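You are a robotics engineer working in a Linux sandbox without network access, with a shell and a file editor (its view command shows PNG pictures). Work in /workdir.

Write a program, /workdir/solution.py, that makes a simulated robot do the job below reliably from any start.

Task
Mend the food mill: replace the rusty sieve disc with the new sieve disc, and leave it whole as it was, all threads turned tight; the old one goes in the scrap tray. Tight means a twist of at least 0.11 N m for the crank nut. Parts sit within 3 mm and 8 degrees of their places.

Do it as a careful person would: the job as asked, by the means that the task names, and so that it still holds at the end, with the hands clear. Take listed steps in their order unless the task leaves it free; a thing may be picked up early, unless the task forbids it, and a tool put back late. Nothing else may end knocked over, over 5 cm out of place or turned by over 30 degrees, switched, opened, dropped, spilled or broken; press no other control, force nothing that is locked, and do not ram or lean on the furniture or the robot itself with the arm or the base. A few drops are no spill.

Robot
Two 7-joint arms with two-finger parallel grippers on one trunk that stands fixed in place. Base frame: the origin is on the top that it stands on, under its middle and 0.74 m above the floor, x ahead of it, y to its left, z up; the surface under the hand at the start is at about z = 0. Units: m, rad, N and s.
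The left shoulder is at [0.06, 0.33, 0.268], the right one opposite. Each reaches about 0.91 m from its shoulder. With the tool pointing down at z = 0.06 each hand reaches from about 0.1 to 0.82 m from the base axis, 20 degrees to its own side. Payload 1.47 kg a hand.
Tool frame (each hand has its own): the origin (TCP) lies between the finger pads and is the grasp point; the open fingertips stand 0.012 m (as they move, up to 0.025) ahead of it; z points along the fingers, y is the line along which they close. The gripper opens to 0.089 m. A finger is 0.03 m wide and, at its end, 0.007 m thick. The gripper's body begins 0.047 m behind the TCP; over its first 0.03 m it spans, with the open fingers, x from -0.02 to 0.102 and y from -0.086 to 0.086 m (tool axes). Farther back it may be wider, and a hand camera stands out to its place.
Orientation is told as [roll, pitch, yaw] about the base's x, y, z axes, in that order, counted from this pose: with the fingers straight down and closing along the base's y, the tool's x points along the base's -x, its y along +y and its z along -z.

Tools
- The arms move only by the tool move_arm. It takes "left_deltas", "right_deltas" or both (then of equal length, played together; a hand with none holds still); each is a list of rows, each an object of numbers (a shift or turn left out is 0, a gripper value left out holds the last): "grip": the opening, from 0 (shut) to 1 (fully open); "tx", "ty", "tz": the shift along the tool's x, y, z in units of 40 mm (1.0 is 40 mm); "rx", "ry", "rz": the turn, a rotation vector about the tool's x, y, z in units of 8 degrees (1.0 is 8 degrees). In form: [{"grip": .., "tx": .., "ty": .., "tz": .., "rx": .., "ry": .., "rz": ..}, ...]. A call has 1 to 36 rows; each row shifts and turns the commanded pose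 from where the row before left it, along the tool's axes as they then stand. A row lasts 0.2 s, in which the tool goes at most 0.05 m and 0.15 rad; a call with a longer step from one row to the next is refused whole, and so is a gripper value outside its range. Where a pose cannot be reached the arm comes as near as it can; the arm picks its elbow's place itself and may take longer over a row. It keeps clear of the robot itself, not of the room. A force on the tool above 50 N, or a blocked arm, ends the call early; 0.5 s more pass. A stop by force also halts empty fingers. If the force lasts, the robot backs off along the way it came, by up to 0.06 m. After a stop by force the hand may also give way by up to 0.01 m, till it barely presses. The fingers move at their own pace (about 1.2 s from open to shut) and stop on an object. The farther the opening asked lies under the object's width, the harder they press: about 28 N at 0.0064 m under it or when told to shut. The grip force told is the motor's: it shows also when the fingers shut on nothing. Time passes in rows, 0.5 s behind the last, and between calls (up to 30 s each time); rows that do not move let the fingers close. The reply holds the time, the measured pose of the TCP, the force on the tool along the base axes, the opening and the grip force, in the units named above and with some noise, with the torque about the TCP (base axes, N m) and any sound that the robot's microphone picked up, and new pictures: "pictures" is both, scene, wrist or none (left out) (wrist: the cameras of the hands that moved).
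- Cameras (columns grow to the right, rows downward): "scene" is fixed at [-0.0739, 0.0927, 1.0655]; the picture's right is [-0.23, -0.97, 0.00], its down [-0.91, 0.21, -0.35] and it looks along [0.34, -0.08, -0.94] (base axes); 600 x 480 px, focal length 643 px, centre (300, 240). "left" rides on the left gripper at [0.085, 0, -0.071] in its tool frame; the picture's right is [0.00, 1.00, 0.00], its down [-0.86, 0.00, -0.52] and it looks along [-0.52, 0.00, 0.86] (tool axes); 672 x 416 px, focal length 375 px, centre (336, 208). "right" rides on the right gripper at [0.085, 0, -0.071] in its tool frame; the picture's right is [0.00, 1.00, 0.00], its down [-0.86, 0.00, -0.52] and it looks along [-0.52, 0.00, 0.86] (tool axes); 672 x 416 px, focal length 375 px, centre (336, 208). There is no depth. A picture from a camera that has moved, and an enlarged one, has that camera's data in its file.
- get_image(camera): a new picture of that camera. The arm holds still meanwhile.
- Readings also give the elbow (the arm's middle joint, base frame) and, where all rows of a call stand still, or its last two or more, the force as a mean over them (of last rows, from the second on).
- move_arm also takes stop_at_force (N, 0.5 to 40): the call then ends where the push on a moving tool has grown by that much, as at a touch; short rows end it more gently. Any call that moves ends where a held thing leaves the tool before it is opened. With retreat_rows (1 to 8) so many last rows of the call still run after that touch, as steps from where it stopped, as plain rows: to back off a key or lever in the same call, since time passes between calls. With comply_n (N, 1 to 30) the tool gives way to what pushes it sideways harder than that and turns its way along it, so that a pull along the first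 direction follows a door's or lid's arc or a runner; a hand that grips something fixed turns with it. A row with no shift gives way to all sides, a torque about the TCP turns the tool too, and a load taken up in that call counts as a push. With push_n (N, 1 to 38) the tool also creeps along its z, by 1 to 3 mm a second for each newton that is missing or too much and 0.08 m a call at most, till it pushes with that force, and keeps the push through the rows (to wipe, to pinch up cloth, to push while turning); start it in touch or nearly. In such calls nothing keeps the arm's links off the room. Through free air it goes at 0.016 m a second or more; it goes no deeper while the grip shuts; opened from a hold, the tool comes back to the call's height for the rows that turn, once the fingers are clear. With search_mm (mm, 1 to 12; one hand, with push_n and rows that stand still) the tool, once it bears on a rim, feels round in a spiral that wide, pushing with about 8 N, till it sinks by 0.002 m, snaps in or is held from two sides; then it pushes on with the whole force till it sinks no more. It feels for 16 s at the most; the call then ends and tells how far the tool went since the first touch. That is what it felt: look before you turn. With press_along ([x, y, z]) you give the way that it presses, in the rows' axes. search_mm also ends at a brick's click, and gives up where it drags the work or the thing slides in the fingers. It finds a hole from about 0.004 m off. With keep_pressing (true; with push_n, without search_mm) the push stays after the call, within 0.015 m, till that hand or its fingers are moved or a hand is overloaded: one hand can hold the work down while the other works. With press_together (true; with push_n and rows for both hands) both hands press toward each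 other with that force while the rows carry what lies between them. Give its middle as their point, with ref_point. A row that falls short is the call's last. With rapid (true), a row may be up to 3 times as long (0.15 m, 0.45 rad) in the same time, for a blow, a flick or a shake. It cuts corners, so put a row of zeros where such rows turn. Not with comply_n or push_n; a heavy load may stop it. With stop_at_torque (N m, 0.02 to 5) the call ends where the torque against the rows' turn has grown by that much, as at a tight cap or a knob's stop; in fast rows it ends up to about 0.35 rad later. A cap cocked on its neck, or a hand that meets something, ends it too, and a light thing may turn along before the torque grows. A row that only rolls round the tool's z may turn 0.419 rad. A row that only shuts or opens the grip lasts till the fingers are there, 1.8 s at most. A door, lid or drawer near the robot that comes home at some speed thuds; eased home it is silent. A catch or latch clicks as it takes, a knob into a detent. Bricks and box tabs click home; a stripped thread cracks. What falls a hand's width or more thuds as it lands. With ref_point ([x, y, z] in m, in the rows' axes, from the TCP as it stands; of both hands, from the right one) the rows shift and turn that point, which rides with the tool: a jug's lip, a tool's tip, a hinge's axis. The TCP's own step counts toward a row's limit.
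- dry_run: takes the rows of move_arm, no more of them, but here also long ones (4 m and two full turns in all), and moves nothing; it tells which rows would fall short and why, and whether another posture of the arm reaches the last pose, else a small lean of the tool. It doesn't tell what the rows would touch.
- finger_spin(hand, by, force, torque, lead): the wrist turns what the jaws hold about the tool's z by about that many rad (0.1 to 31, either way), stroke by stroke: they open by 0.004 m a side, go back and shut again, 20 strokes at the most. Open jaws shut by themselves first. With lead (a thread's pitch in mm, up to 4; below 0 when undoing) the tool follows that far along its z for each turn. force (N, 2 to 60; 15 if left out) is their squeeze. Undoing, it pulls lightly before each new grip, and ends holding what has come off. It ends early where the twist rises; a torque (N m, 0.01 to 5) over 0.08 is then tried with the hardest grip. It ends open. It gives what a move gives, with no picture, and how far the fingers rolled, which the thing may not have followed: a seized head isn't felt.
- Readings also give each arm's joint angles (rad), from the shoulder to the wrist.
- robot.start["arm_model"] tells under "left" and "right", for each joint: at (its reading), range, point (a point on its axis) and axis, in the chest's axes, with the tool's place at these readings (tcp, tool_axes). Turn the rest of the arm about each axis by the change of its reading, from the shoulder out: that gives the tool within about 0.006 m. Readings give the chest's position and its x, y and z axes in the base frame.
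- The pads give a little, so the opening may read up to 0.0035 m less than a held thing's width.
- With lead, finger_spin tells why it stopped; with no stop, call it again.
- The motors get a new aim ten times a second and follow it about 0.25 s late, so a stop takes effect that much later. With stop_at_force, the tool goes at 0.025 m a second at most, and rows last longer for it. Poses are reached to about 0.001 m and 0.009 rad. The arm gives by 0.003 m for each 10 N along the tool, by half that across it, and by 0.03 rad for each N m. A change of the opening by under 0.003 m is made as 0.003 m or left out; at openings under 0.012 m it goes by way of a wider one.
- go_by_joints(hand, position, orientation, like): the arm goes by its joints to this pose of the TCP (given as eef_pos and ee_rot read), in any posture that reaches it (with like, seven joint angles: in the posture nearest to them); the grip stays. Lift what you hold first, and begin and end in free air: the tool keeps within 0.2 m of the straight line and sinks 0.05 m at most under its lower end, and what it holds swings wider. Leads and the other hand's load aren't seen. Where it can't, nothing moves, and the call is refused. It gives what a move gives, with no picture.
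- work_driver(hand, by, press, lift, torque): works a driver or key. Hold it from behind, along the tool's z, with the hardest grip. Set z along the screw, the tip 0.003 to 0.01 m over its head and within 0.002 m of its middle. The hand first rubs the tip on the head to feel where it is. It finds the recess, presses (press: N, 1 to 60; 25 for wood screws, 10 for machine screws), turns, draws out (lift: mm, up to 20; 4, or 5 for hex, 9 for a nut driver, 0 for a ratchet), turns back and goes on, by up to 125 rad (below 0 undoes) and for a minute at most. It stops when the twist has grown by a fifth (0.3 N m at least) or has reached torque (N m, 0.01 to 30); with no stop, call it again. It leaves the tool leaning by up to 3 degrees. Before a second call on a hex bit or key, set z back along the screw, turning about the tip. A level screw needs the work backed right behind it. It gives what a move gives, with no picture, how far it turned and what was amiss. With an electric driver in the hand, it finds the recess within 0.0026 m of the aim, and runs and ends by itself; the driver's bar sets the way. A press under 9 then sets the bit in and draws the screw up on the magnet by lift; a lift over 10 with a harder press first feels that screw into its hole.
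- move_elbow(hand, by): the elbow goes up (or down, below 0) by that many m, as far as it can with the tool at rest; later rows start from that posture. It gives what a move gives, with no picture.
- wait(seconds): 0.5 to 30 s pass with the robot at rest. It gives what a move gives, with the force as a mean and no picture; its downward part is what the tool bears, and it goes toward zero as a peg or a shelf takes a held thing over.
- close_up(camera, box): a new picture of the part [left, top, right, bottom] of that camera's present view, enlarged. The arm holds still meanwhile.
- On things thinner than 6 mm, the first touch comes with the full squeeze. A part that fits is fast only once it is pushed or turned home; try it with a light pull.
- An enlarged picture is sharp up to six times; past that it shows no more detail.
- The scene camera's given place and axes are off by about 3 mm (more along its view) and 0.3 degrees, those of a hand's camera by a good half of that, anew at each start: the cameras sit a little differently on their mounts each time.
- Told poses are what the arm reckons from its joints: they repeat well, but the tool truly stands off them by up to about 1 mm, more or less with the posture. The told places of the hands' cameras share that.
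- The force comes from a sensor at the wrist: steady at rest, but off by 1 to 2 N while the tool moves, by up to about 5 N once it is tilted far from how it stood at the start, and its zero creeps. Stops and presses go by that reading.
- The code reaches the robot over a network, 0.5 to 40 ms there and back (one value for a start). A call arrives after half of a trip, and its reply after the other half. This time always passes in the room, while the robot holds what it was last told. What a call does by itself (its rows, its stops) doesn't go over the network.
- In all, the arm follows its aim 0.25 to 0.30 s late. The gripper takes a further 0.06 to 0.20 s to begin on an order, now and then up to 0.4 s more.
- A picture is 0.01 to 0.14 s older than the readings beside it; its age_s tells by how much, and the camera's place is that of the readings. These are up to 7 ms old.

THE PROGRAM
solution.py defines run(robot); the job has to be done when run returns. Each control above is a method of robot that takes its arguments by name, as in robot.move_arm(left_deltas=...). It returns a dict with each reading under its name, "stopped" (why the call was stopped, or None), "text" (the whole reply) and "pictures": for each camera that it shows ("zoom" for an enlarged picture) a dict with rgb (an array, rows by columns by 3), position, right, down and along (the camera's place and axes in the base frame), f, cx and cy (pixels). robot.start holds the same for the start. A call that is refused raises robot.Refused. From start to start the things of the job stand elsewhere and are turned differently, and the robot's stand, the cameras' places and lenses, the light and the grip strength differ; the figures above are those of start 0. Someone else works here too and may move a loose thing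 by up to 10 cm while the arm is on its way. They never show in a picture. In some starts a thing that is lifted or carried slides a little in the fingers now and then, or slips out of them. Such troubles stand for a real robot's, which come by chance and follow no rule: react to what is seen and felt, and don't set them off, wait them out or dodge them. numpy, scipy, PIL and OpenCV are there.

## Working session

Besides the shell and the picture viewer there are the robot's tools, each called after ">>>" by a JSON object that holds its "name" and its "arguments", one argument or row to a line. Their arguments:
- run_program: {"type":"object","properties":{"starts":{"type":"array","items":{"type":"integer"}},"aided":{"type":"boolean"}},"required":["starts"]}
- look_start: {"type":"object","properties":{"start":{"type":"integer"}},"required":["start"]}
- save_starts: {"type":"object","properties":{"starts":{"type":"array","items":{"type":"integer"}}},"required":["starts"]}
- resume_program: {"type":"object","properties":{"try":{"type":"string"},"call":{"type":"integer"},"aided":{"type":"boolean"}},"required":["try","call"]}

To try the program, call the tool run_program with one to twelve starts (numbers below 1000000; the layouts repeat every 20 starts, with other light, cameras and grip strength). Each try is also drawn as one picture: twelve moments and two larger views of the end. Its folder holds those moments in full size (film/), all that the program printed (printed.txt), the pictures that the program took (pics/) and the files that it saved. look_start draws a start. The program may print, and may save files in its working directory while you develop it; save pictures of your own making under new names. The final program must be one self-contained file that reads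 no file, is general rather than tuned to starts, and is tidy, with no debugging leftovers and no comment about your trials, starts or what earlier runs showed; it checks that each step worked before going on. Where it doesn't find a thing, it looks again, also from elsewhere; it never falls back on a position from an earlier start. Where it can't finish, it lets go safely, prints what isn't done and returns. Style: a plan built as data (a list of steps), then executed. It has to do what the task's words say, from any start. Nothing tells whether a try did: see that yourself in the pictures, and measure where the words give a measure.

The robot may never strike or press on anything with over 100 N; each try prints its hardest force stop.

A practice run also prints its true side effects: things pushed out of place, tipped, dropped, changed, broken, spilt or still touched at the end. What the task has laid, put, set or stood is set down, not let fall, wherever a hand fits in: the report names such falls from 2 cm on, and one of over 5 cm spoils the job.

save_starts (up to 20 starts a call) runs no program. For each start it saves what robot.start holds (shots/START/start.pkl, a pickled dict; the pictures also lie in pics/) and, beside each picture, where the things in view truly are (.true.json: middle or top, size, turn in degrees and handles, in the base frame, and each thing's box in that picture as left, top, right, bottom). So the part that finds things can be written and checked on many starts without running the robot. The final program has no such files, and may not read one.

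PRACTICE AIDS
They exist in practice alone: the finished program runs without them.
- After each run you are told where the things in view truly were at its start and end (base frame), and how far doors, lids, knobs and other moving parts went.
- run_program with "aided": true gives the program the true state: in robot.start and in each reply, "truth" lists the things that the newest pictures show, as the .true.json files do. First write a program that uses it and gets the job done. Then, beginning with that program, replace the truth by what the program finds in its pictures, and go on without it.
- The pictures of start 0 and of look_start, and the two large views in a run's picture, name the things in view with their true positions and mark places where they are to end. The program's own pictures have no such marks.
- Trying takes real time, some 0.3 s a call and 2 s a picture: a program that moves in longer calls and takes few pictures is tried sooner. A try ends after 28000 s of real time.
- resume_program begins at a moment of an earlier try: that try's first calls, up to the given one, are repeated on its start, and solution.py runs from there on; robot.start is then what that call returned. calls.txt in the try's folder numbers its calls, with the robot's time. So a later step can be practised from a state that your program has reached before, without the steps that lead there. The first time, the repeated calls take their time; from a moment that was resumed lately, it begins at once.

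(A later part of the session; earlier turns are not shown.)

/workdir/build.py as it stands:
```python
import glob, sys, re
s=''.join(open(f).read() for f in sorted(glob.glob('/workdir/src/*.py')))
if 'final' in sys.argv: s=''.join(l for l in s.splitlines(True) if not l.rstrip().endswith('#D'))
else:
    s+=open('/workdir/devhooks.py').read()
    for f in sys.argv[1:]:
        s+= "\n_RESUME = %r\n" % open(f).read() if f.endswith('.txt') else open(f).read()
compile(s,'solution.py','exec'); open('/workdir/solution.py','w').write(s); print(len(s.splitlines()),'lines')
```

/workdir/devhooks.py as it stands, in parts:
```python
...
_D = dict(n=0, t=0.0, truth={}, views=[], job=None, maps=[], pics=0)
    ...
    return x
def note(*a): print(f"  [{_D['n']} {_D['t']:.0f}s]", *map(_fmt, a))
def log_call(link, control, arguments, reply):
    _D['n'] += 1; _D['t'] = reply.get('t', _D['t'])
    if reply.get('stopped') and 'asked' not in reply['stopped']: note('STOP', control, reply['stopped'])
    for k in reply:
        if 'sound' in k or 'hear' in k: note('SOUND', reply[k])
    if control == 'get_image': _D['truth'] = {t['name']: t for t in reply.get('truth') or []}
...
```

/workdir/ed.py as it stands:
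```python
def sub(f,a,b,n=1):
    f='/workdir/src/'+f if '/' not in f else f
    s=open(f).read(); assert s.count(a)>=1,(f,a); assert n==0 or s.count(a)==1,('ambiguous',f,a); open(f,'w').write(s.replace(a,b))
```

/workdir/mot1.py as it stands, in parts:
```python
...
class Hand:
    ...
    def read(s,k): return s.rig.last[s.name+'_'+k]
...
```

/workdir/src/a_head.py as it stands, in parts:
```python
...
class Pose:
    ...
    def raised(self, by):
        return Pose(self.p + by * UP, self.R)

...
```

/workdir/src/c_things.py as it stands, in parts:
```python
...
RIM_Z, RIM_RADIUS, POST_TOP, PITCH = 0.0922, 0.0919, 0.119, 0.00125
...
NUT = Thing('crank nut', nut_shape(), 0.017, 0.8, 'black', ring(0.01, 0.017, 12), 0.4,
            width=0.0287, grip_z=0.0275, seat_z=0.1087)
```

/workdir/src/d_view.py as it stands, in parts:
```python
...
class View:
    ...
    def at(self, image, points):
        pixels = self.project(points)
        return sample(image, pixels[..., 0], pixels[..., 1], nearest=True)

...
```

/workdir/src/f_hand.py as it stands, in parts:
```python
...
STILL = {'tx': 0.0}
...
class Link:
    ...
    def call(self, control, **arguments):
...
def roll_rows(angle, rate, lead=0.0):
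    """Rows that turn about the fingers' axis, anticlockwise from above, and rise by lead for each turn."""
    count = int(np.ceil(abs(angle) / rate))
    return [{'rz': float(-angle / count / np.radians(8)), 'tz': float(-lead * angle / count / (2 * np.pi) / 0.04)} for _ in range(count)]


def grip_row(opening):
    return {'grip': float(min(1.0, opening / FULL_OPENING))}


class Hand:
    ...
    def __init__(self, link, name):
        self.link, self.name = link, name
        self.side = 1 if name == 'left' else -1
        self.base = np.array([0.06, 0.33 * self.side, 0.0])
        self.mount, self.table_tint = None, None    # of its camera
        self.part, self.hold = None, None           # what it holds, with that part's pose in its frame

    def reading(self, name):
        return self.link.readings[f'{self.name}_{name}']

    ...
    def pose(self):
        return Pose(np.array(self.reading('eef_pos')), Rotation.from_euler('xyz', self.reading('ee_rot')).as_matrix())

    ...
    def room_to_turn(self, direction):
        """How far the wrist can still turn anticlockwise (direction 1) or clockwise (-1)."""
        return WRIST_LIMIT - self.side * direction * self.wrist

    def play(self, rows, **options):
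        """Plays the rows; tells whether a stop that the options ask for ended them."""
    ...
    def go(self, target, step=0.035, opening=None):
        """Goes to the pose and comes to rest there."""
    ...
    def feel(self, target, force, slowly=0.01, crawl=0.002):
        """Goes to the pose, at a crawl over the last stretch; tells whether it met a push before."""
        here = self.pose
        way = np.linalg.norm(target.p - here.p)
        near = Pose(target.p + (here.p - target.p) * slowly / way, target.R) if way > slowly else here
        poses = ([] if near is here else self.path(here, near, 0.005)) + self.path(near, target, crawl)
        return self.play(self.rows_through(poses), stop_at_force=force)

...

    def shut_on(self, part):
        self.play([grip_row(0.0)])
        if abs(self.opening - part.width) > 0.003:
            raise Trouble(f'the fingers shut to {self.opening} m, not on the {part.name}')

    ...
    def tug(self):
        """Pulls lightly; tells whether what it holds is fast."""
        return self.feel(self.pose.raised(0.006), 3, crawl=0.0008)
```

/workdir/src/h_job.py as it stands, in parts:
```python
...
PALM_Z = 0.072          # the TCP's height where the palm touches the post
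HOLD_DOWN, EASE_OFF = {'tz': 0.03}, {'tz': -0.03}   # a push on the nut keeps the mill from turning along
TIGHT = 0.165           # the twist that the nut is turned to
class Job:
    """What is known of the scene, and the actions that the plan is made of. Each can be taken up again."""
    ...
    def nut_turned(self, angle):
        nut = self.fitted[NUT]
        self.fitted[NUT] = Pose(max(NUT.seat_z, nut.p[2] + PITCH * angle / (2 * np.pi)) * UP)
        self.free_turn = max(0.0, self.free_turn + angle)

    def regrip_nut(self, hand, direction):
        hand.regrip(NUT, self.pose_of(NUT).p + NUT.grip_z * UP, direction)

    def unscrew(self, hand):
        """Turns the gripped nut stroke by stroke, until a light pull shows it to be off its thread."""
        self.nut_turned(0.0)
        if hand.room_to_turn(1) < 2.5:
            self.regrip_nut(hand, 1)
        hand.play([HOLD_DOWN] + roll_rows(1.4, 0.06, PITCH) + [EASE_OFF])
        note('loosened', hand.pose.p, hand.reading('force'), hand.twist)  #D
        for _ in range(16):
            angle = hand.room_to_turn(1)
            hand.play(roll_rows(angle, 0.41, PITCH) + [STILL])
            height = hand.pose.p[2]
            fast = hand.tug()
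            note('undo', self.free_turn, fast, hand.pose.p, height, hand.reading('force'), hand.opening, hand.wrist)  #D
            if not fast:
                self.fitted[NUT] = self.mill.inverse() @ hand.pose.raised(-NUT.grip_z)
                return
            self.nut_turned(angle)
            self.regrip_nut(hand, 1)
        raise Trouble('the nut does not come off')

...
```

```bash
cd /workdir && head -40 runs/018_start4/printed.txt; sed -n 20,52p runs/018_start4/calls.txt | cut -c1-260; grep -h "undo\|loosened" runs/018_start*/printed.txt runs/017_start*/printed.txt | cut -c1-160
```

```text
  [0 0s] ===== find the mill, the tray and the new disc
  [10 18s] rim 0.9108 [ 0.3044 -0.0326  0.    ]
  [10 18s] handle 0.8786 -94.6566
  [10 18s] standing scrap tray [(0.91, array([0.3  , 0.268, 0.   ]), 0.9375), (0.42, array([ 0.309, -0.058,  0.   ]), 0.0)]
  [10 18s] standing scrap tray [(0.93, array([0.303, 0.268, 0.   ]), 0.9375), (0.44, array([ 0.315, -0.042,  0.   ]), 0.0)]
  [10 18s] standing scrap tray [(0.33, array([ 0.322, -0.007,  0.   ]), 0.0), (0.31, array([0.584, 0.025, 0.   ]), 0.0), (0.48, array([ 0.539, -0.147,  0.   ]), 0.0), (0.17, array([ 0.32 , -0.222,  0.   ]), 0.0)]
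  [10 18s] standing scrap tray [(0.29, array([ 0.294, -0.034,  0.   ]), 0.0), (0.25, array([0.588, 0.049, 0.   ]), 0.0), (0.44, array([ 0.538, -0.142,  0.   ]), 0.0), (0.16, array([ 0.304, -0.243,  0.   ]), 0.0)]
  [10 18s] standing new sieve disc [(0.15, array([ 0.535, -0.087,  0.   ]), 0.975), (0.27, array([ 0.306, -0.053,  0.   ]), 0.375), (0.19, array([0.273, 0.292, 0.   ]), 0.0), (0.18, array([0.326, 0.292, 0.   ]), 0.0), (0.18, array([0.274, 0.243, 0.   ]), 0.0)]
  [10 18s] standing new sieve disc [(0.24, array([ 0.358, -0.08 ,  0.   ]), 0.9655172413793104), (0.23, array([ 0.306, -0.025,  0.   ]), 0.425), (0.06, array([-0.031,  0.392,  0.   ]), 1.0), (0.19, array([0.276, 0.295, 0.   ]), 0.0), (0.18, array([0.326, 0.295, 0.   ]), 0.0)]
  [10 18s] standing new sieve disc [(0.81, array([ 0.339, -0.25 ,  0.   ]), 1.0), (0.24, array([ 0.513, -0.162,  0.   ]), 1.0), (0.19, array([ 0.275, -0.029,  0.   ]), 0.725), (0.22, array([0.333, 0.049, 0.   ]), 0.875), (0.14, array([ 0.586, -0.188,  0.   ]), 1.0)]
  [10 18s] standing new sieve disc [(0.85, array([ 0.339, -0.248,  0.   ]), 1.0), (0.28, array([ 0.515, -0.162,  0.   ]), 1.0), (0.25, array([0.596, 0.164, 0.   ]), 0.9615384615384616), (0.17, array([0.331, 0.043, 0.   ]), 0.75), (0.09, array([-0.051, -0.387,  0.   ]), 1.0)]
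  [10 18s] ===== note how the mill is built
  [12 25s] rim 0.8778 [ 0.3064 -0.0309 -0.0038]
  [12 25s] handle 0.853 -94.1804
  [12 25s]    truth food mill bowl err mm [ 2.3 -0.6  0. ] yaw -94.2 -95.0 tilt 0.0 0 at [0.317, 0.02, 0.059]
  [14 29s] rim 0.821 [ 0.305  -0.0321 -0.0037]
  [14 29s]    truth food mill bowl err mm [ 1.  -1.7  0. ] yaw -94.2 -95.0 tilt 0.0 0 at [0.317, 0.02, 0.059]
  [16 33s] rim 0.8721 [ 0.3038 -0.0308 -0.0039]
  [16 33s] handle 0.8721 -95.1642
  [16 33s]    truth food mill bowl err mm [-0.3 -0.4  0. ] yaw -95.2 -95.0 tilt 0.0 0 at [0.317, 0.02, 0.059]
  [18 37s] rim 0.9564 [ 0.3049 -0.0298 -0.0038]
  [18 37s] handle 0.7815 -94.7985
  [18 37s]    truth food mill bowl err mm [0.8 0.6 0. ] yaw -94.8 -95.0 tilt 0.0 0 at [0.317, 0.02, 0.059]
  [18 37s] mount right [-0.2  1.1 -3.8] [ 0.0517  0.0696 -0.    ] [0.88, 0.82, 0.87, 0.96]
  [18 37s] handle 0.8185 -94.6619
  [18 37s] crank 0.6194 [ 0.305  -0.0313  0.094 ] -94.7266
  [18 37s] paddle [0.68, 0.24, 0.23, 0.24]
  [18 37s] ===== undo the crank nut and lay it aside
  [21 43s] rim 0.9562 [ 0.3051 -0.0309  0.    ]
  [21 43s] handle 0.661 -94.6458
  [21 43s]    truth food mill bowl err mm [ 1.  -0.6  0. ] yaw -94.6 -95.0 tilt 0.0 0 at [0.317, 0.02, 0.059]
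  [24 48s] near crank nut 0.6007 [305.1 -30.7 108.7] -94.6458 [0. 0. 0.] 1
  [24 48s]    truth crank nut err mm [1.1 0.3 0.2] yaw -94.6 -95.0 tilt 0.0 0 at [0.304, -0.031, 0.117]
  [26 55s] loosened [ 0.3037 -0.0314  0.1355] [-3.9, -0.3, 2.0] -0.03
  [28 59s] undo 0.0 True [ 0.305  -0.0313  0.1366] 0.1366 [-1.5, -1.8, 0.4] 0.0276 -2.693
  [31 69s] undo 3.614 True [ 0.3048 -0.0303  0.1379] 0.1379 [-1.2, -1.4, 0.8] 0.028 -2.688
  [34 79s] undo 9.034 True [ 0.305  -0.0309  0.139 ] 0.139 [-1.4, -1.0, 0.1] 0.028 -2.691
  [37 89s] undo 14.465 True [ 0.3048 -0.0311  0.1403] 0.1403 [-0.5, -0.3, 0.1] 0.028 -2.684
  [40 99s] undo 19.896 True [ 0.3054 -0.031   0.1414] 0.1414 [-1.3, -0.3, -0.4] 0.028 -2.67
  [43 109s] undo 25.318 True [ 0.3049 -0.0312  0.1423] 0.1422 [-3.0, -1.7, 0.4] 0.028 -2.681
20 43.1 s move_arm
21 43.1 s get_image
22 47.0 s move_arm
23 47.7 s move_arm
24 47.8 s get_image
25 49.2 s move_arm
26 54.9 s move_arm
27 57.5 s move_arm
28 58.9 s move_arm
29 64.1 s move_arm
30 67.7 s move_arm
31 68.9 s move_arm
32 74.3 s move_arm
33 77.8 s move_arm
34 79.1 s move_arm
35 84.4 s move_arm
36 88.0 s move_arm
37 89.0 s move_arm
38 94.2 s move_arm
39 97.7 s move_arm
40 99.1 s move_arm
41 104.1 s move_arm
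42 107.6 s move_arm
43 108.9 s move_arm
44 113.9 s move_arm
45 117.5 s move_arm
46 118.8 s move_arm
47 124.3 s move_arm
48 125.9 s move_arm
49 127.8 s move_arm
50 129.8 s move_arm
51 129.8 s get_image
52 131.6 s move_arm
  [18 38s] ===== undo the crank nut and lay it aside
  [27 57s] loosened [ 0.2189 -0.0393  0.1375] [-0.5, 0.0, 2.6] -0.03
  [29 61s] undo 0.0 True [ 0.2193 -0.0391  0.1381] 0.1381 [0.6, 0.1, -0.1] 0.03 -2.581
  [32 71s] undo 3.295 True [ 0.2193 -0.0391  0.1387] 0.1387 [0.3, 0.1, 0.3] 0.0296 -2.45
  [35 80s] undo 8.487 True [ 0.2189 -0.0389  0.1386] 0.1386 [-0.3, -0.6, -0.4] 0.0285 -2.449
  [38 90s] undo 13.679 True [ 0.2183 -0.0392  0.1396] 0.1398 [-1.0, -1.0, -0.2] 0.03 -2.435
  [41 100s] undo 18.867 True [ 0.2189 -0.039   0.141 ] 0.141 [-1.0, -0.7, -0.2] 0.0278 -2.433
  [44 109s] undo 24.046 True [ 0.2192 -0.039   0.1414] 0.1416 [-1.9, -0.8, -0.1] 0.0296 -2.433
  [47 119s] undo 29.225 True [ 0.2194 -0.0393  0.1427] 0.1425 [-1.6, -3.0, -0.2] 0.0289 -2.429
  [50 130s] undo 34.408 False [ 0.2197 -0.0384  0.1497] 0.1443 [-0.3, 0.1, -0.3] 0.0292 -2.438
  [18 37s] ===== undo the crank nut and lay it aside
  [26 55s] loosened [ 0.3037 -0.0314  0.1355] [-3.9, -0.3, 2.0] -0.03
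  [28 59s] undo 0.0 True [ 0.305  -0.0313  0.1366] 0.1366 [-1.5, -1.8, 0.4] 0.0276 -2.693
  [31 69s] undo 3.614 True [ 0.3048 -0.0303  0.1379] 0.1379 [-1.2, -1.4, 0.8] 0.028 -2.688
  [34 79s] undo 9.034 True [ 0.305  -0.0309  0.139 ] 0.139 [-1.4, -1.0, 0.1] 0.028 -2.691
  [37 89s] undo 14.465 True [ 0.3048 -0.0311  0.1403] 0.1403 [-0.5, -0.3, 0.1] 0.028 -2.684
  [40 99s] undo 19.896 True [ 0.3054 -0.031   0.1414] 0.1414 [-1.3, -0.3, -0.4] 0.028 -2.67
  [43 109s] undo 25.318 True [ 0.3049 -0.0312  0.1423] 0.1422 [-3.0, -1.7, 0.4] 0.028 -2.681
  [46 119s] undo 30.74 True [ 0.3059 -0.0299  0.1448] 0.1444 [-0.1, 0.1, -0.2] 0.028 -2.672
undo the crank nut and lay it aside: the crank nut is no longer between the fingers
  [49 128s] ===== undo the crank nut and lay it aside
undo the crank nut and lay it aside: the crank nut is not where it was expected
  [56 138s] ===== undo the crank nut and lay it aside
undo the crank nut and lay it aside: the crank nut is not where it was expected
  [64 148s] ===== undo the crank nut and lay it aside
undo the crank nut and lay it aside: the crank nut is not where it was expected
  [72 158s] ===== undo the crank nut and lay it aside
undo the crank nut and lay it aside: the crank nut is not where it was expected
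Not done: undo the crank nut and lay it aside; lift the crank off and lay it aside; lift the paddle out and lay it aside; put the rusty disc in the scrap tray; 
  [18 37s] ===== undo the crank nut and lay it aside
  [26 55s] loosened [ 0.3978 -0.0656  0.1365] [-0.2, -0.8, 2.4] -0.01
  [28 59s] undo 0.0 True [ 0.3975 -0.0667  0.1371] 0.1372 [-2.3, -1.9, 0.4] 0.0279 -2.751
  [31 69s] undo 3.612 True [ 0.3983 -0.0653  0.1375] 0.1376 [-1.8, -2.2, -0.2] 0.0275 -2.752
  [34 80s] undo 9.113 True [ 0.3978 -0.0654  0.1395] 0.1396 [-0.6, -1.5, -0.1] 0.0275 -2.747
  [37 90s] undo 14.608 True [ 0.3991 -0.0658  0.1405] 0.1405 [-0.5, -1.2, 0.1] 0.0275 -2.756
  [40 100s] undo 20.105 True [ 0.398  -0.0662  0.1414] 0.1413 [-2.1, -2.4, -0.2] 0.0275 -2.759
  [43 111s] undo 25.625 True [ 0.3976 -0.0642  0.1426] 0.1424 [-1.4, -2.2, 0.2] 0.0275 -2.749
  [46 121s] undo 31.126 True [ 0.399  -0.0656  0.1442] 0.1443 [0.3, -0.3, 0.0] 0.0293 -2.745
  [49 132s] undo 36.613 False [ 0.3981 -0.0654  0.1508] 0.1454 [0.5, 0.2, -0.2] 0.0293 -2.745
  [19 44s] ===== undo the crank nut and lay it aside
  [28 63s] loosened [ 0.3825 -0.1968  0.1365] [0.7, 0.3, 0.5] 0.0
  [30 67s] undo 0.0 True [ 0.382  -0.1975  0.1373] 0.1374 [-1.7, -1.3, 0.3] 0.0279 -2.602
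  [33 77s] undo 3.446 True [ 0.3825 -0.1963  0.1375] 0.1378 [-2.3, -1.7, 0.1] 0.0279 -2.543
  [36 87s] undo 8.735 True [ 0.3831 -0.1958  0.1392] 0.1389 [-0.5, -2.0, -0.7] 0.0296 -2.536
  [39 97s] undo 14.03 True [ 0.3824 -0.1964  0.1397] 0.1399 [-1.8, -1.0, -0.2] 0.03 -2.531
  [42 107s] undo 19.307 True [ 0.3838 -0.1958  0.1405] 0.141 [0.5, 0.4, 0.0] 0.0275 -2.548
  [45 117s] undo 24.591 True [ 0.3819 -0.1965  0.1422] 0.1423 [-2.3, -1.0, 0.2] 0.0292 -2.512
  [48 128s] undo 29.849 True [ 0.384  -0.1965  0.1432] 0.1439 [2.3, -0.4, 0.0] 0.03 -2.512
  [51 139s] undo 35.107 False [ 0.3827 -0.1958  0.151 ] 0.1447 [0.1, 0.2, -0.3] 0.0279 -2.503
  [18 37s] ===== undo the crank nut and lay it aside
  [26 52s] loosened [ 0.2178 -0.0388  0.1338] [-4.1, -1.9, 5.8] -0.14
  [28 56s] undo 0.0 True [ 0.2205 -0.0384  0.1346] 0.1346 [3.4, -0.6, 0.4] 0.0278 -2.534
  [31 66s] undo 3.991 True [ 0.2176 -0.0397  0.1383] 0.1385 [-0.2, -0.7, 0.1] 0.0292 -2.436
  [34 76s] undo 9.169 True [ 0.2181 -0.0397  0.1391] 0.1391 [-1.4, -1.0, -0.2] 0.0296 -2.44
  [37 86s] undo 14.352 True [ 0.2191 -0.0386  0.1391] 0.1391 [-1.3, -0.9, -0.4] 0.0278 -2.447
  [40 95s] undo 19.54 True [ 0.2196 -0.0387  0.1411] 0.1411 [0.0, -0.1, -0.3] 0.03 -2.423
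  [43 104s] undo 24.702 True [ 0.219  -0.0393  0.1418] 0.1418 [-1.6, -1.5, -0.1] 0.0289 -2.424
  [46 114s] undo 29.864 True [ 0.2199 -0.0389  0.1432] 0.1432 [0.1, -0.1, -0.2] 0.0292 -2.414
  [49 125s] undo 35.04 False [ 0.2187 -0.0389  0.1505] 0.1444 [-0.2, 0.0, -0.4] 0.0296 -2.405
  [18 37s] ===== undo the crank nut and lay it aside
  [26 53s] loosened [ 0.2051 -0.0664  0.1357] [-2.8, -4.7, 9.9] -0.02
  [28 57s] undo 0.0 True [ 0.2035 -0.0668  0.1361] 0.1363 [-2.6, -0.2, 1.4] 0.0299 -2.442
  [31 67s] undo 3.656 True [ 0.2061 -0.0672  0.1378] 0.1378 [0.1, -1.4, 0.1] 0.0275 -2.283
  [34 76s] undo 8.661 True [ 0.2044 -0.0668  0.1394] 0.139 [-1.2, -2.8, 0.0] 0.0299 -2.269
  [37 86s] undo 13.689 True [ 0.2052 -0.0674  0.1396] 0.1393 [-1.8, -2.7, 0.4] 0.0288 -2.271
  [40 96s] undo 18.694 True [ 0.2053 -0.066   0.1405] 0.1405 [-0.2, -2.1, 0.8] 0.0293 -2.26
  [43 105s] undo 23.711 True [ 0.2043 -0.0674  0.1419] 0.142 [-0.2, -0.7, -0.1] 0.0297 -2.257
  [46 115s] undo 28.712 True [ 0.2051 -0.0667  0.1429] 0.1427 [-0.9, -2.2, 0.0] 0.0275 -2.265
  [49 126s] undo 33.724 False [ 0.2051 -0.0663  0.15  ] 0.1449 [0.2, -0.1, -0.3] 0.0297 -2.253
  [18 37s] ===== undo the crank nut and lay it aside
  [26 52s] loosened [ 0.2214 -0.0887  0.137 ] [-2.8, -4.3, 8.1] -0.03
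  [28 57s] undo 0.0 True [ 0.222  -0.089   0.1379] 0.1379 [-0.4, 0.4, 0.4] 0.028 -2.403
  [31 66s] undo 3.609 True [ 0.2212 -0.089   0.1375] 0.1375 [-0.3, -0.6, -0.2] 0.03 -2.231
  [34 76s] undo 8.563 True [ 0.2218 -0.0889  0.1393] 0.1393 [-0.1, -0.7, 0.3] 0.0285 -2.232
  [37 85s] undo 13.537 True [ 0.221  -0.0882  0.1402] 0.1402 [-1.0, -1.9, 0.8] 0.0293 -2.22
  [40 95s] undo 18.512 True [ 0.2206 -0.089   0.1407] 0.1407 [-1.6, -1.5, 0.2] 0.03 -2.227
  [43 104s] undo 23.482 True [ 0.222  -0.0885  0.1422] 0.1423 [-1.5, -1.5, -0.5] 0.028 -2.222
  [46 114s] undo 28.454 True [ 0.2214 -0.0887  0.1429] 0.1427 [-2.2, -3.0, 0.0] 0.0295 -2.211
  [49 125s] undo 33.419 False [ 0.2219 -0.0878  0.1495] 0.1438 [-0.1, -0.2, -0.4] 0.03 -2.21
```

View /workdir/runs/018_start4/film.png

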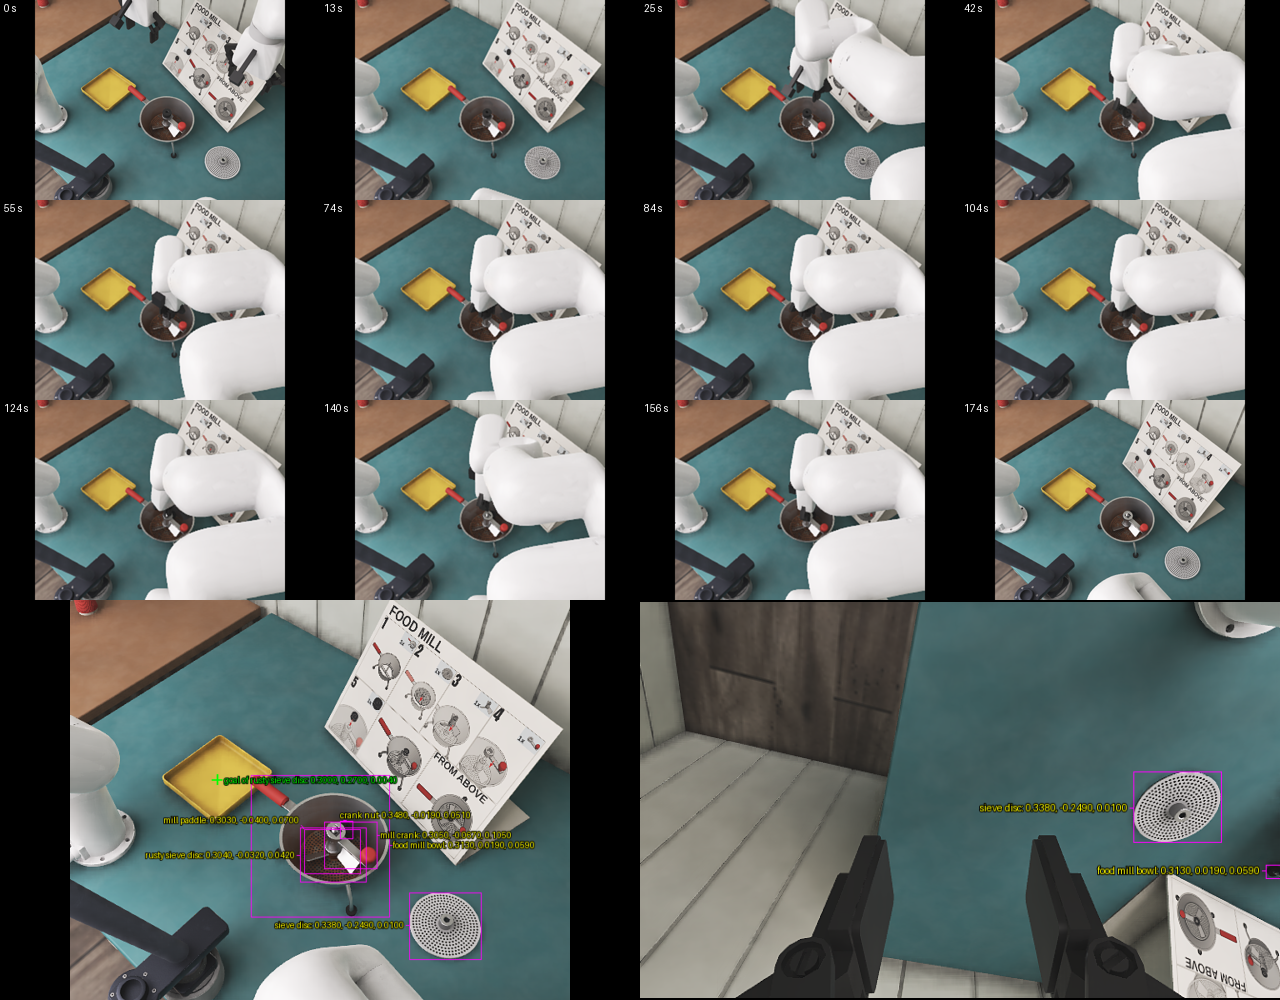

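```bash
cd /workdir && cat > x1.py <<'EOF'

def run(robot):
    job = Job(robot); hand = job.right
    def peek(tag):
        r = hand.link.call('get_image', camera='right')
        t = {t['name']: t for t in r.get('truth') or []}
        print(tag, hand.pose.p, np.degrees(hand.pose.lean), hand.opening, hand.reading('force'), t.get('crank nut'))
    peek('start')
    hand.play([grip_row(NUT.width + 0.01)]); peek('opened')
    hand.go(Pose.at((0.3051, -0.0309, 0.1437), hand.pose.yaw)); peek('centred')
    hand.play(roll_rows(-hand.room_to_turn(-1), 0.41) + [STILL]); peek('rolled')
    hand.play([grip_row(0)]); peek('shut')
EOF
python3 build.py x1.py
```

```text
1587 lines
```

>>> {"name": "resume_program", "arguments": {
  "try": "018_start4",
  "call": 46,
  "aided": true
}}

```text
start 4: the program ran to its end; ended at 126 s after 9 calls; force stops 0; side effects: none; picture: runs/019_start4/film.png
truly, at the start (base frame, m): food mill bowl middle [0.317, 0.02, 0.059], turned -95.0 degrees; sieve disc middle [0.338, -0.249, 0.01], turned -3.0 degrees; mill paddle middle [0.303, -0.039, 0.07], turned -95.0 degrees; mill crank middle [0.301, -0.063, 0.11], turned -95.0 degrees; crank nut middle [0.304, -0.031, 0.117], turned -95.0 degrees; rusty sieve disc middle [0.304, -0.031, 0.042], turned -95.0 degrees; scrap tray inside top [0.3, 0.27, 0.004], turned -90.0 degrees; leaflet middle [0.592, -0.022, 0.133], turned -105.0 degrees; scrap tray middle [0.3, 0.27, 0.01], turned -90.0 degrees
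truly, at the end (base frame, m): food mill bowl middle [0.313, 0.019, 0.059], turned -91.0 degrees; sieve disc middle [0.338, -0.249, 0.01], turned -3.0 degrees; mill paddle middle [0.303, -0.041, 0.07], turned -93.0 degrees; mill crank middle [0.302, -0.067, 0.105], turned -93.0 degrees; crank nut middle [0.345, -0.05, 0.049], turned 116.0 degrees; rusty sieve disc middle [0.304, -0.032, 0.042], turned -92.0 degrees; scrap tray inside top [0.3, 0.27, 0.004], turned -90.0 degrees; leaflet middle [0.592, -0.022, 0.133], turned -105.0 degrees; scrap tray middle [0.3, 0.27, 0.01], turned -90.0 degrees
start [ 0.3058 -0.0299  0.1451] [ 0.1146 -0.2865  0.    ] 0.028 [-0.1, 0.1, -0.2] {'name': 'crank nut', 'centre': [0.303, -0.031, 0.127], 'size': [0.03, 0.03, 0.017], 'yaw': -85.0, 'tilt': 4, 'foot_top_z': [0.117, 0.137]}
opened [ 0.3054 -0.0303  0.1452] [ 0.1146 -0.4011 -0.    ] 0.0392 [-0.1, 0.0, 0.1] {'name': 'crank nut', 'centre': [0.345, -0.05, 0.049], 'size': [0.03, 0.03, 0.017], 'yaw': 116.0, 'tilt': 90, 'foot_top_z': [0.03, 0.068]}
centred [ 0.3059 -0.031   0.144 ] [ 0.1146 -0.4011 -0.    ] 0.0392 [0.0, 0.1, -0.1] {'name': 'crank nut', 'centre': [0.345, -0.05, 0.049], 'size': [0.03, 0.03, 0.017], 'yaw': 116.0, 'tilt': 90, 'foot_top_z': [0.029, 0.068]}
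rolled [ 0.3056 -0.0311  0.1436] [-0.     -0.2865 -0.    ] 0.0392 [0.0, 0.0, 0.1] {'name': 'crank nut', 'centre': [0.345, -0.05, 0.049], 'size': [0.03, 0.03, 0.017], 'yaw': 116.0, 'tilt': 90, 'foot_top_z': [0.029, 0.068]}
shut [ 0.3056 -0.0312  0.1436] [-0.     -0.2865 -0.    ] 0.0 [-0.2, 0.0, 0.2] {'name': 'crank nut', 'centre': [0.345, -0.05, 0.049], 'size': [0.03, 0.03, 0.017], 'yaw': 116.0, 'tilt': 90, 'foot_top_z': [0.029, 0.068]}
```

```bash
cd /workdir && cat > x1.py <<'EOF'

def run(robot):
    job = Job(robot); hand = job.right
    def peek(tag):
        r = hand.link.call('get_image', camera='right')
        t = {t['name']: t for t in r.get('truth') or []}
        print(tag, hand.pose.p, hand.opening, t.get('crank nut')['centre'], t.get('crank nut')['tilt'], t['food mill bowl']['centre'], t['food mill bowl']['tilt'])
    hand.play([STILL] * 3); print(hand.pose.p, hand.reading('force')); peek('start')
    for k in range(6):
        hand.play([{'tz': -0.0005 / 0.04}] + [STILL] * 3); print(hand.pose.p, hand.reading('force'), hand.reading('wrist_torque'))
    peek('end')
EOF
python3 build.py x1.py
```

```text
1586 lines
```

>>> {"name": "resume_program", "arguments": {
  "try": "018_start4",
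  "call": 45,
  "aided": true
}}

```text
start 4: the program ran to its end; ended at 127 s after 9 calls; force stops 0; side effects: mill nut is still touched; picture: runs/020_start4/film.png
truly, at the start (base frame, m): food mill bowl middle [0.317, 0.02, 0.059], turned -95.0 degrees; sieve disc middle [0.338, -0.249, 0.01], turned -3.0 degrees; mill paddle middle [0.303, -0.039, 0.07], turned -95.0 degrees; mill crank middle [0.301, -0.063, 0.11], turned -95.0 degrees; crank nut middle [0.304, -0.031, 0.117], turned -95.0 degrees; rusty sieve disc middle [0.304, -0.031, 0.042], turned -95.0 degrees; scrap tray inside top [0.3, 0.27, 0.004], turned -90.0 degrees; leaflet middle [0.592, -0.022, 0.133], turned -105.0 degrees; scrap tray middle [0.3, 0.27, 0.01], turned -90.0 degrees
truly, at the end (base frame, m): food mill bowl middle [0.315, 0.021, 0.059], turned -91.0 degrees; sieve disc middle [0.338, -0.249, 0.01], turned -3.0 degrees; mill paddle middle [0.305, -0.039, 0.07], turned -90.0 degrees; mill crank middle [0.306, -0.065, 0.104], turned -90.0 degrees; crank nut middle [0.306, -0.03, 0.128], turned -88.0 degrees; rusty sieve disc middle [0.306, -0.03, 0.042], turned -91.0 degrees; scrap tray inside top [0.3, 0.27, 0.004], turned -90.0 degrees; leaflet middle [0.592, -0.022, 0.133], turned -105.0 degrees; scrap tray middle [0.3, 0.27, 0.01], turned -90.0 degrees
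[ 0.3062 -0.0303  0.1443] [2.6, 0.1, 0.2]
start [ 0.3062 -0.0303  0.1443] 0.028 [0.306, -0.03, 0.126] 0 [0.316, 0.021, 0.059] 0
[ 0.3062 -0.0303  0.1442] [2.6, 0.3, 0.0] [0.0, -0.05, 0.0]
[ 0.3062 -0.0303  0.1442] [2.4, 0.2, -0.1] [0.02, -0.07, 0.0]
[ 0.3062 -0.0304  0.1451] [-0.2, 0.0, -0.6] [-0.01, 0.0, 0.0]
[ 0.3061 -0.0305  0.146 ] [0.0, 0.2, -0.1] [-0.03, 0.01, 0.0]
[ 0.3061 -0.0305  0.146 ] [-0.1, 0.1, -0.1] [-0.01, 0.0, 0.0]
[ 0.3061 -0.0304  0.1467] [-0.2, 0.1, 0.0] [-0.01, -0.03, 0.0]
end [ 0.3061 -0.0304  0.1467] 0.028 [0.306, -0.03, 0.128] 0 [0.315, 0.021, 0.059] 0
```

>>> {"name": "resume_program", "arguments": {
  "try": "018_start4",
  "call": 42,
  "aided": true
}}

```text
start 4: the program ran to its end; ended at 117 s after 9 calls; force stops 0; side effects: mill nut is still touched; picture: runs/021_start4/film.png
truly, at the start (base frame, m): food mill bowl middle [0.317, 0.02, 0.059], turned -95.0 degrees; sieve disc middle [0.338, -0.249, 0.01], turned -3.0 degrees; mill paddle middle [0.303, -0.039, 0.07], turned -95.0 degrees; mill crank middle [0.301, -0.063, 0.11], turned -95.0 degrees; crank nut middle [0.304, -0.031, 0.117], turned -95.0 degrees; rusty sieve disc middle [0.304, -0.031, 0.042], turned -95.0 degrees; scrap tray inside top [0.3, 0.27, 0.004], turned -90.0 degrees; leaflet middle [0.592, -0.022, 0.133], turned -105.0 degrees; scrap tray middle [0.3, 0.27, 0.01], turned -90.0 degrees
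truly, at the end (base frame, m): food mill bowl middle [0.316, 0.019, 0.059], turned -93.0 degrees; sieve disc middle [0.338, -0.249, 0.01], turned -3.0 degrees; mill paddle middle [0.304, -0.04, 0.071], turned -89.0 degrees; mill crank middle [0.306, -0.066, 0.107], turned -89.0 degrees; crank nut middle [0.305, -0.031, 0.124], turned -43.0 degrees; rusty sieve disc middle [0.305, -0.032, 0.043], turned -93.0 degrees; scrap tray inside top [0.3, 0.27, 0.004], turned -90.0 degrees; leaflet middle [0.592, -0.022, 0.133], turned -105.0 degrees; scrap tray middle [0.3, 0.27, 0.01], turned -90.0 degrees
[ 0.3047 -0.0315  0.1424] [-3.3, -2.2, 1.4]
start [ 0.3047 -0.0315  0.1424] 0.028 [0.305, -0.031, 0.123] 0 [0.316, 0.02, 0.059] 0
[ 0.3047 -0.0315  0.1424] [-2.7, -1.1, -0.9] [-0.16, -0.07, -0.01]
[ 0.3047 -0.0315  0.1424] [-2.7, -1.0, -1.1] [-0.19, -0.12, -0.03]
[ 0.3053 -0.0313  0.1425] [-1.7, 0.4, -5.1] [-0.18, -0.07, 0.01]
[ 0.3054 -0.0313  0.1425] [-1.5, 0.3, -5.3] [-0.13, -0.1, 0.02]
[ 0.3053 -0.0315  0.1428] [0.0, 0.2, -7.9] [-0.15, -0.06, 0.0]
[ 0.3053 -0.0314  0.143 ] [0.0, 0.5, -7.7] [-0.13, 0.01, 0.01]
end [ 0.3053 -0.0314  0.143 ] 0.028 [0.305, -0.031, 0.124] 1 [0.316, 0.019, 0.059] 1
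```

```bash
cd /workdir && cat > e1.py <<'EOF'
from ed import sub
sub('f_hand.py', '''        """Pulls lightly; tells whether what it holds is fast."""
        return self.feel(self.pose.raised(0.006), 3, crawl=0.0008)
''', '''        """Pulls a millimetre at a time and reads the force at rest; tells whether what it holds is fast."""
        for count in range(1, 7):
            self.play([lift_row(0.001)] + [STILL] * 3)
            note('tug', self.pose.p[2], self.reading('force'), self.idle_force)  #D
            if self.reading('force')[2] < self.idle_force - 2.5:
                self.play([lift_row(-0.001 * count)])
                return True
        return False
''')
sub('f_hand.py', '''def grip_row(opening):''', '''def lift_row(by):
    return {'tz': -by / 0.04}


def grip_row(opening):''')
sub('f_hand.py', '''    def shut_on(self, part):
''', '''    def shut_on(self, part):
        self.idle_force = self.reading('force')[2]
''')
sub('f_hand.py', '''        self.part, self.hold = None, None           # what it holds, with that part's pose in its frame
''', '''        self.part, self.hold = None, None           # what it holds, with that part's pose in its frame
        self.idle_force = 0.0                       # the upward force that it read before it last gripped
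''')
sub('h_job.py', '''HOLD_DOWN, EASE_OFF = {'tz': 0.03}, {'tz': -0.03}   # a push''', '''HOLD_DOWN, EASE_OFF = lift_row(-0.0012), lift_row(0.0012)   # a push''')
sub('h_job.py', '''            self.nut_turned(angle)
            self.regrip_nut(hand, 1)
''', '''            hand.play(roll_rows(-0.4, 0.41, PITCH))     # so that it is not let go on the very end of its thread
            self.nut_turned(angle - 0.4)
            self.regrip_nut(hand, 1)
''')
EOF
python3 e1.py && python3 - <<'EOF'
s=open('/workdir/devhooks.py').read()
s=s.replace('''def note(*a): print(f"  [{_D['n']} {_D['t']:.0f}s]", *map(_fmt, a))''','''import builtins as _bi
def note(*a):
    with open('log.txt', 'a') as f: _bi.print(f"  [{_D['n']} {_D['t']:.0f}s]", *map(_fmt, a), file=f)
def print(*a): _bi.print(f"[{_D['n']}]", *a); note('PRINT', *a)''')
s=s.replace("if 'sound' in k or 'hear' in k: note('SOUND', reply[k])","if 'sound' in k or 'hear' in k: print('SOUND', reply[k])")
open('/workdir/devhooks.py','w').write(s)
EOF
python3 build.py; grep -h SOUND runs/01[5-9]*/printed.txt | head
```

```text
1591 lines
```

>>> {"name": "run_program", "arguments": {
  "starts": [4,6,7,9,10,11],
  "aided": true
}}

```text
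start 4: the program ran to its end; ended at 584 s after 269 calls; force stops 0; side effects: none; picture: runs/022_start4/film.png
truly, at the start (base frame, m): food mill bowl middle [0.317, 0.02, 0.059], turned -95.0 degrees; sieve disc middle [0.338, -0.249, 0.01], turned -3.0 degrees; mill paddle middle [0.303, -0.039, 0.07], turned -95.0 degrees; mill crank middle [0.301, -0.063, 0.11], turned -95.0 degrees; crank nut middle [0.304, -0.031, 0.117], turned -95.0 degrees; rusty sieve disc middle [0.304, -0.031, 0.042], turned -95.0 degrees; scrap tray inside top [0.3, 0.27, 0.004], turned -90.0 degrees; leaflet middle [0.592, -0.022, 0.133], turned -105.0 degrees; scrap tray middle [0.3, 0.27, 0.01], turned -90.0 degrees
truly, at the end (base frame, m): food mill bowl middle [0.318, 0.019, 0.059], turned -95.0 degrees; sieve disc middle [0.305, -0.031, 0.042], turned 53.0 degrees; mill paddle middle [0.304, -0.04, 0.07], turned -96.0 degrees; mill crank middle [0.302, -0.063, 0.111], turned -97.0 degrees; crank nut middle [0.305, -0.032, 0.117], turned 76.0 degrees; rusty sieve disc middle [0.301, 0.272, 0.014], turned -42.0 degrees; scrap tray inside top [0.3, 0.27, 0.004], turned -90.0 degrees
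[221] start the crank nut on its thread: the right hand fell short of [0.179 0.14  0.171]
[269] The mill is mended.

start 6: the program ran to its end; ended at 629 s after 291 calls; force stops 0; side effects: none; picture: runs/022_start6/film.png
truly, at the start (base frame, m): food mill bowl middle [0.342, -0.044, 0.059], turned -89.0 degrees; sieve disc middle [0.241, -0.284, 0.01], turned -93.0 degrees; mill paddle middle [0.334, -0.104, 0.07], turned -89.0 degrees; mill crank middle [0.335, -0.127, 0.11], turned -89.0 degrees; crank nut middle [0.334, -0.095, 0.117], turned -89.0 degrees; rusty sieve disc middle [0.334, -0.095, 0.042], turned -89.0 degrees; scrap tray inside top [0.3, 0.27, 0.004], turned -90.0 degrees; leaflet middle [0.621, -0.071, 0.133], turned -104.0 degrees
truly, at the end (base frame, m): food mill bowl middle [0.34, -0.044, 0.059], turned -90.0 degrees; sieve disc middle [0.333, -0.095, 0.042], turned -101.0 degrees; mill paddle middle [0.333, -0.103, 0.07], turned -89.0 degrees; mill crank middle [0.333, -0.126, 0.111], turned -91.0 degrees; crank nut middle [0.332, -0.095, 0.117], turned 30.0 degrees; rusty sieve disc middle [0.3, 0.27, 0.014], turned -42.0 degrees; scrap tray inside top [0.3, 0.27, 0.004], turned -90.0 degrees
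[162] put the new disc in: the new sieve disc is not where it was expected
[170] put the new disc in: the left hand fell short of [ 0.236 -0.354  0.271]
[291] The mill is mended.

start 7: the program ran to its end; ended at 605 s after 279 calls; force stops 0; side effects: none; picture: runs/022_start7/film.png
truly, at the start (base frame, m): food mill bowl middle [0.304, 0.003, 0.059], turned -71.0 degrees; sieve disc middle [0.245, -0.293, 0.01], turned 118.0 degrees; mill paddle middle [0.316, -0.056, 0.07], turned -71.0 degrees; mill crank middle [0.324, -0.078, 0.11], turned -71.0 degrees; crank nut middle [0.313, -0.048, 0.117], turned -71.0 degrees; rusty sieve disc middle [0.313, -0.048, 0.042], turned -71.0 degrees; scrap tray inside top [0.3, 0.27, 0.004], turned -90.0 degrees; scrap tray middle [0.3, 0.27, 0.01], turned -90.0 degrees; leaflet middle [0.652, -0.005, 0.133], turned -95.0 degrees
truly, at the end (base frame, m): food mill bowl middle [0.301, 0.003, 0.059], turned -72.0 degrees; sieve disc middle [0.31, -0.048, 0.042], turned 140.0 degrees; mill paddle middle [0.312, -0.057, 0.07], turned -70.0 degrees; mill crank middle [0.328, -0.072, 0.046], turned -148.0 degrees; crank nut middle [0.382, -0.26, 0.009], turned -120.0 degrees; rusty sieve disc middle [0.301, 0.271, 0.014], turned -29.0 degrees; scrap tray inside top [0.3, 0.27, 0.004], turned -90.0 degrees
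[92] lift the crank off and lay it aside: the crank slipped out of the fingers
[201] put the crank back: the crank is not to be seen
[220] put the crank back: the crank is not to be seen
[239] put the crank back: the crank is not to be seen
[258] put the crank back: the crank is not to be seen
[278] put the crank back: the crank is not to be seen
[279] Not done: put the crank back; start the crank nut on its thread; turn the crank nut tight; check that the mill is whole; take the hands clear

start 9: the program ran to its end; ended at 585 s after 261 calls; force stops 0; side effects: none; picture: runs/022_start9/film.png
truly, at the start (base frame, m): food mill bowl middle [0.321, -0.017, 0.059], turned -90.0 degrees; sieve disc middle [0.227, -0.27, 0.01], turned -167.0 degrees; mill paddle middle [0.313, -0.077, 0.07], turned -90.0 degrees; mill crank middle [0.313, -0.1, 0.11], turned -90.0 degrees; crank nut middle [0.313, -0.068, 0.117], turned -90.0 degrees; rusty sieve disc middle [0.313, -0.068, 0.042], turned -90.0 degrees; scrap tray inside top [0.25, 0.32, 0.004], turned -90.0 degrees; leaflet middle [0.585, 0.006, 0.133], turned -99.0 degrees; scrap tray middle [0.25, 0.32, 0.01], turned -90.0 degrees
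truly, at the end (base frame, m): food mill bowl middle [0.321, -0.016, 0.059], turned -91.0 degrees; sieve disc middle [0.313, -0.067, 0.042], turned -163.0 degrees; mill paddle middle [0.312, -0.075, 0.07], turned -90.0 degrees; mill crank middle [0.313, -0.098, 0.11], turned -91.0 degrees; crank nut middle [0.312, -0.067, 0.117], turned 44.0 degrees; rusty sieve disc middle [0.251, 0.318, 0.014], turned -49.0 degrees; scrap tray inside top [0.25, 0.32, 0.004], turned -90.0 degrees
[255] check that the mill is whole: the crank does not sit in its place
[261] The mill is mended.

start 10: the program ran to its end; ended at 370 s after 174 calls; force stops 0; side effects: none; picture: runs/022_start10/film.png
truly, at the start (base frame, m): food mill bowl middle [0.347, 0.112, 0.059], turned -95.0 degrees; sieve disc middle [0.162, -0.181, 0.01], turned -6.0 degrees; mill paddle middle [0.332, 0.053, 0.07], turned -95.0 degrees; mill crank middle [0.331, 0.03, 0.11], turned -95.0 degrees; crank nut middle [0.334, 0.062, 0.117], turned -95.0 degrees; rusty sieve disc middle [0.334, 0.062, 0.042], turned -95.0 degrees; scrap tray inside top [0.3, 0.37, 0.004], turned -90.0 degrees; leaflet middle [0.615, 0.063, 0.133], turned -97.0 degrees; scrap tray middle [0.3, 0.37, 0.01], turned -90.0 degrees
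truly, at the end (base frame, m): food mill bowl middle [0.348, 0.112, 0.059], turned -94.0 degrees; sieve disc middle [0.162, -0.181, 0.01], turned -6.0 degrees; mill paddle middle [0.496, -0.253, 0.034], turned 123.0 degrees; mill crank middle [0.362, -0.317, 0.017], turned -125.0 degrees; crank nut middle [0.329, -0.16, 0.009], turned 5.0 degrees; rusty sieve disc middle [0.3, 0.371, 0.014], turned -47.0 degrees; scrap tray inside top [0.3, 0.37, 0.004], turned -90.0 degrees; scrap tray middle [0.3, 0.37, 0.01], turned -90.0 degrees
[152] put the new disc in: the left hand fell short of [ 0.167 -0.162  0.271]
[159] put the new disc in: the right hand fell short of [ 0.164 -0.181  0.095]
[166] put the new disc in: the left hand fell short of [ 0.164 -0.181  0.171]
[169] put the new disc in: the left hand fell short of [ 0.164 -0.181  0.095]
[172] put the new disc in: the left hand fell short of [ 0.164 -0.181  0.095]
[174] Not done: put the new disc in; put the paddle back; put the crank back; start the crank nut on its thread; turn the crank nut tight; check that the mill is whole; take the hands clear

start 11: the program ran to its end; ended at 298 s after 131 calls; force stops 0; side effects: mill crank is still touched; picture: runs/022_start11/film.png
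truly, at the start (base frame, m): food mill bowl middle [0.263, 0.015, 0.059], turned -96.0 degrees; sieve disc middle [0.296, -0.238, 0.01], turned -105.0 degrees; mill paddle middle [0.248, -0.044, 0.07], turned -96.0 degrees; mill crank middle [0.246, -0.067, 0.11], turned -96.0 degrees; crank nut middle [0.249, -0.035, 0.117], turned -96.0 degrees; rusty sieve disc middle [0.249, -0.035, 0.042], turned -96.0 degrees; scrap tray inside top [0.3, 0.27, 0.004], turned -90.0 degrees; leaflet middle [0.646, 0.01, 0.133], turned -81.0 degrees; scrap tray middle [0.3, 0.27, 0.01], turned -90.0 degrees
truly, at the end (base frame, m): food mill bowl middle [0.263, 0.014, 0.059], turned -97.0 degrees; sieve disc middle [0.296, -0.238, 0.01], turned -105.0 degrees; mill paddle middle [0.248, -0.044, 0.07], turned -93.0 degrees; mill crank middle [0.449, -0.271, 0.07], turned -63.0 degrees; crank nut middle [0.44, -0.151, 0.009], turned 61.0 degrees; rusty sieve disc middle [0.249, -0.036, 0.042], turned -97.0 degrees; scrap tray inside top [0.3, 0.27, 0.004], turned -90.0 degrees; leaflet middle [0.646, 0.01, 0.133], turned -81.0 degrees
[96] lift the crank off and lay it aside: the crank is not to be seen in the fingers
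[101] lift the crank off and lay it aside: the crank is not to be seen in the fingers
[106] lift the crank off and lay it aside: the crank is not to be seen in the fingers
[111] lift the crank off and lay it aside: the crank is not to be seen in the fingers
[116] lift the crank off and lay it aside: the crank is not to be seen in the fingers
[121] let go safely: the crank is not to be seen in the fingers
[126] let go safely: the crank is not to be seen in the fingers
[131] let go safely: the crank is not to be seen in the fingers
[131] Not done: lift the crank off and lay it aside; lift the paddle out and lay it aside; put the rusty disc in the scrap tray; put the new disc in; put the paddle back; put the crank back; start the crank nut on its thread; turn the crank nut tight; check that the mill is whole; take the hands clear
```

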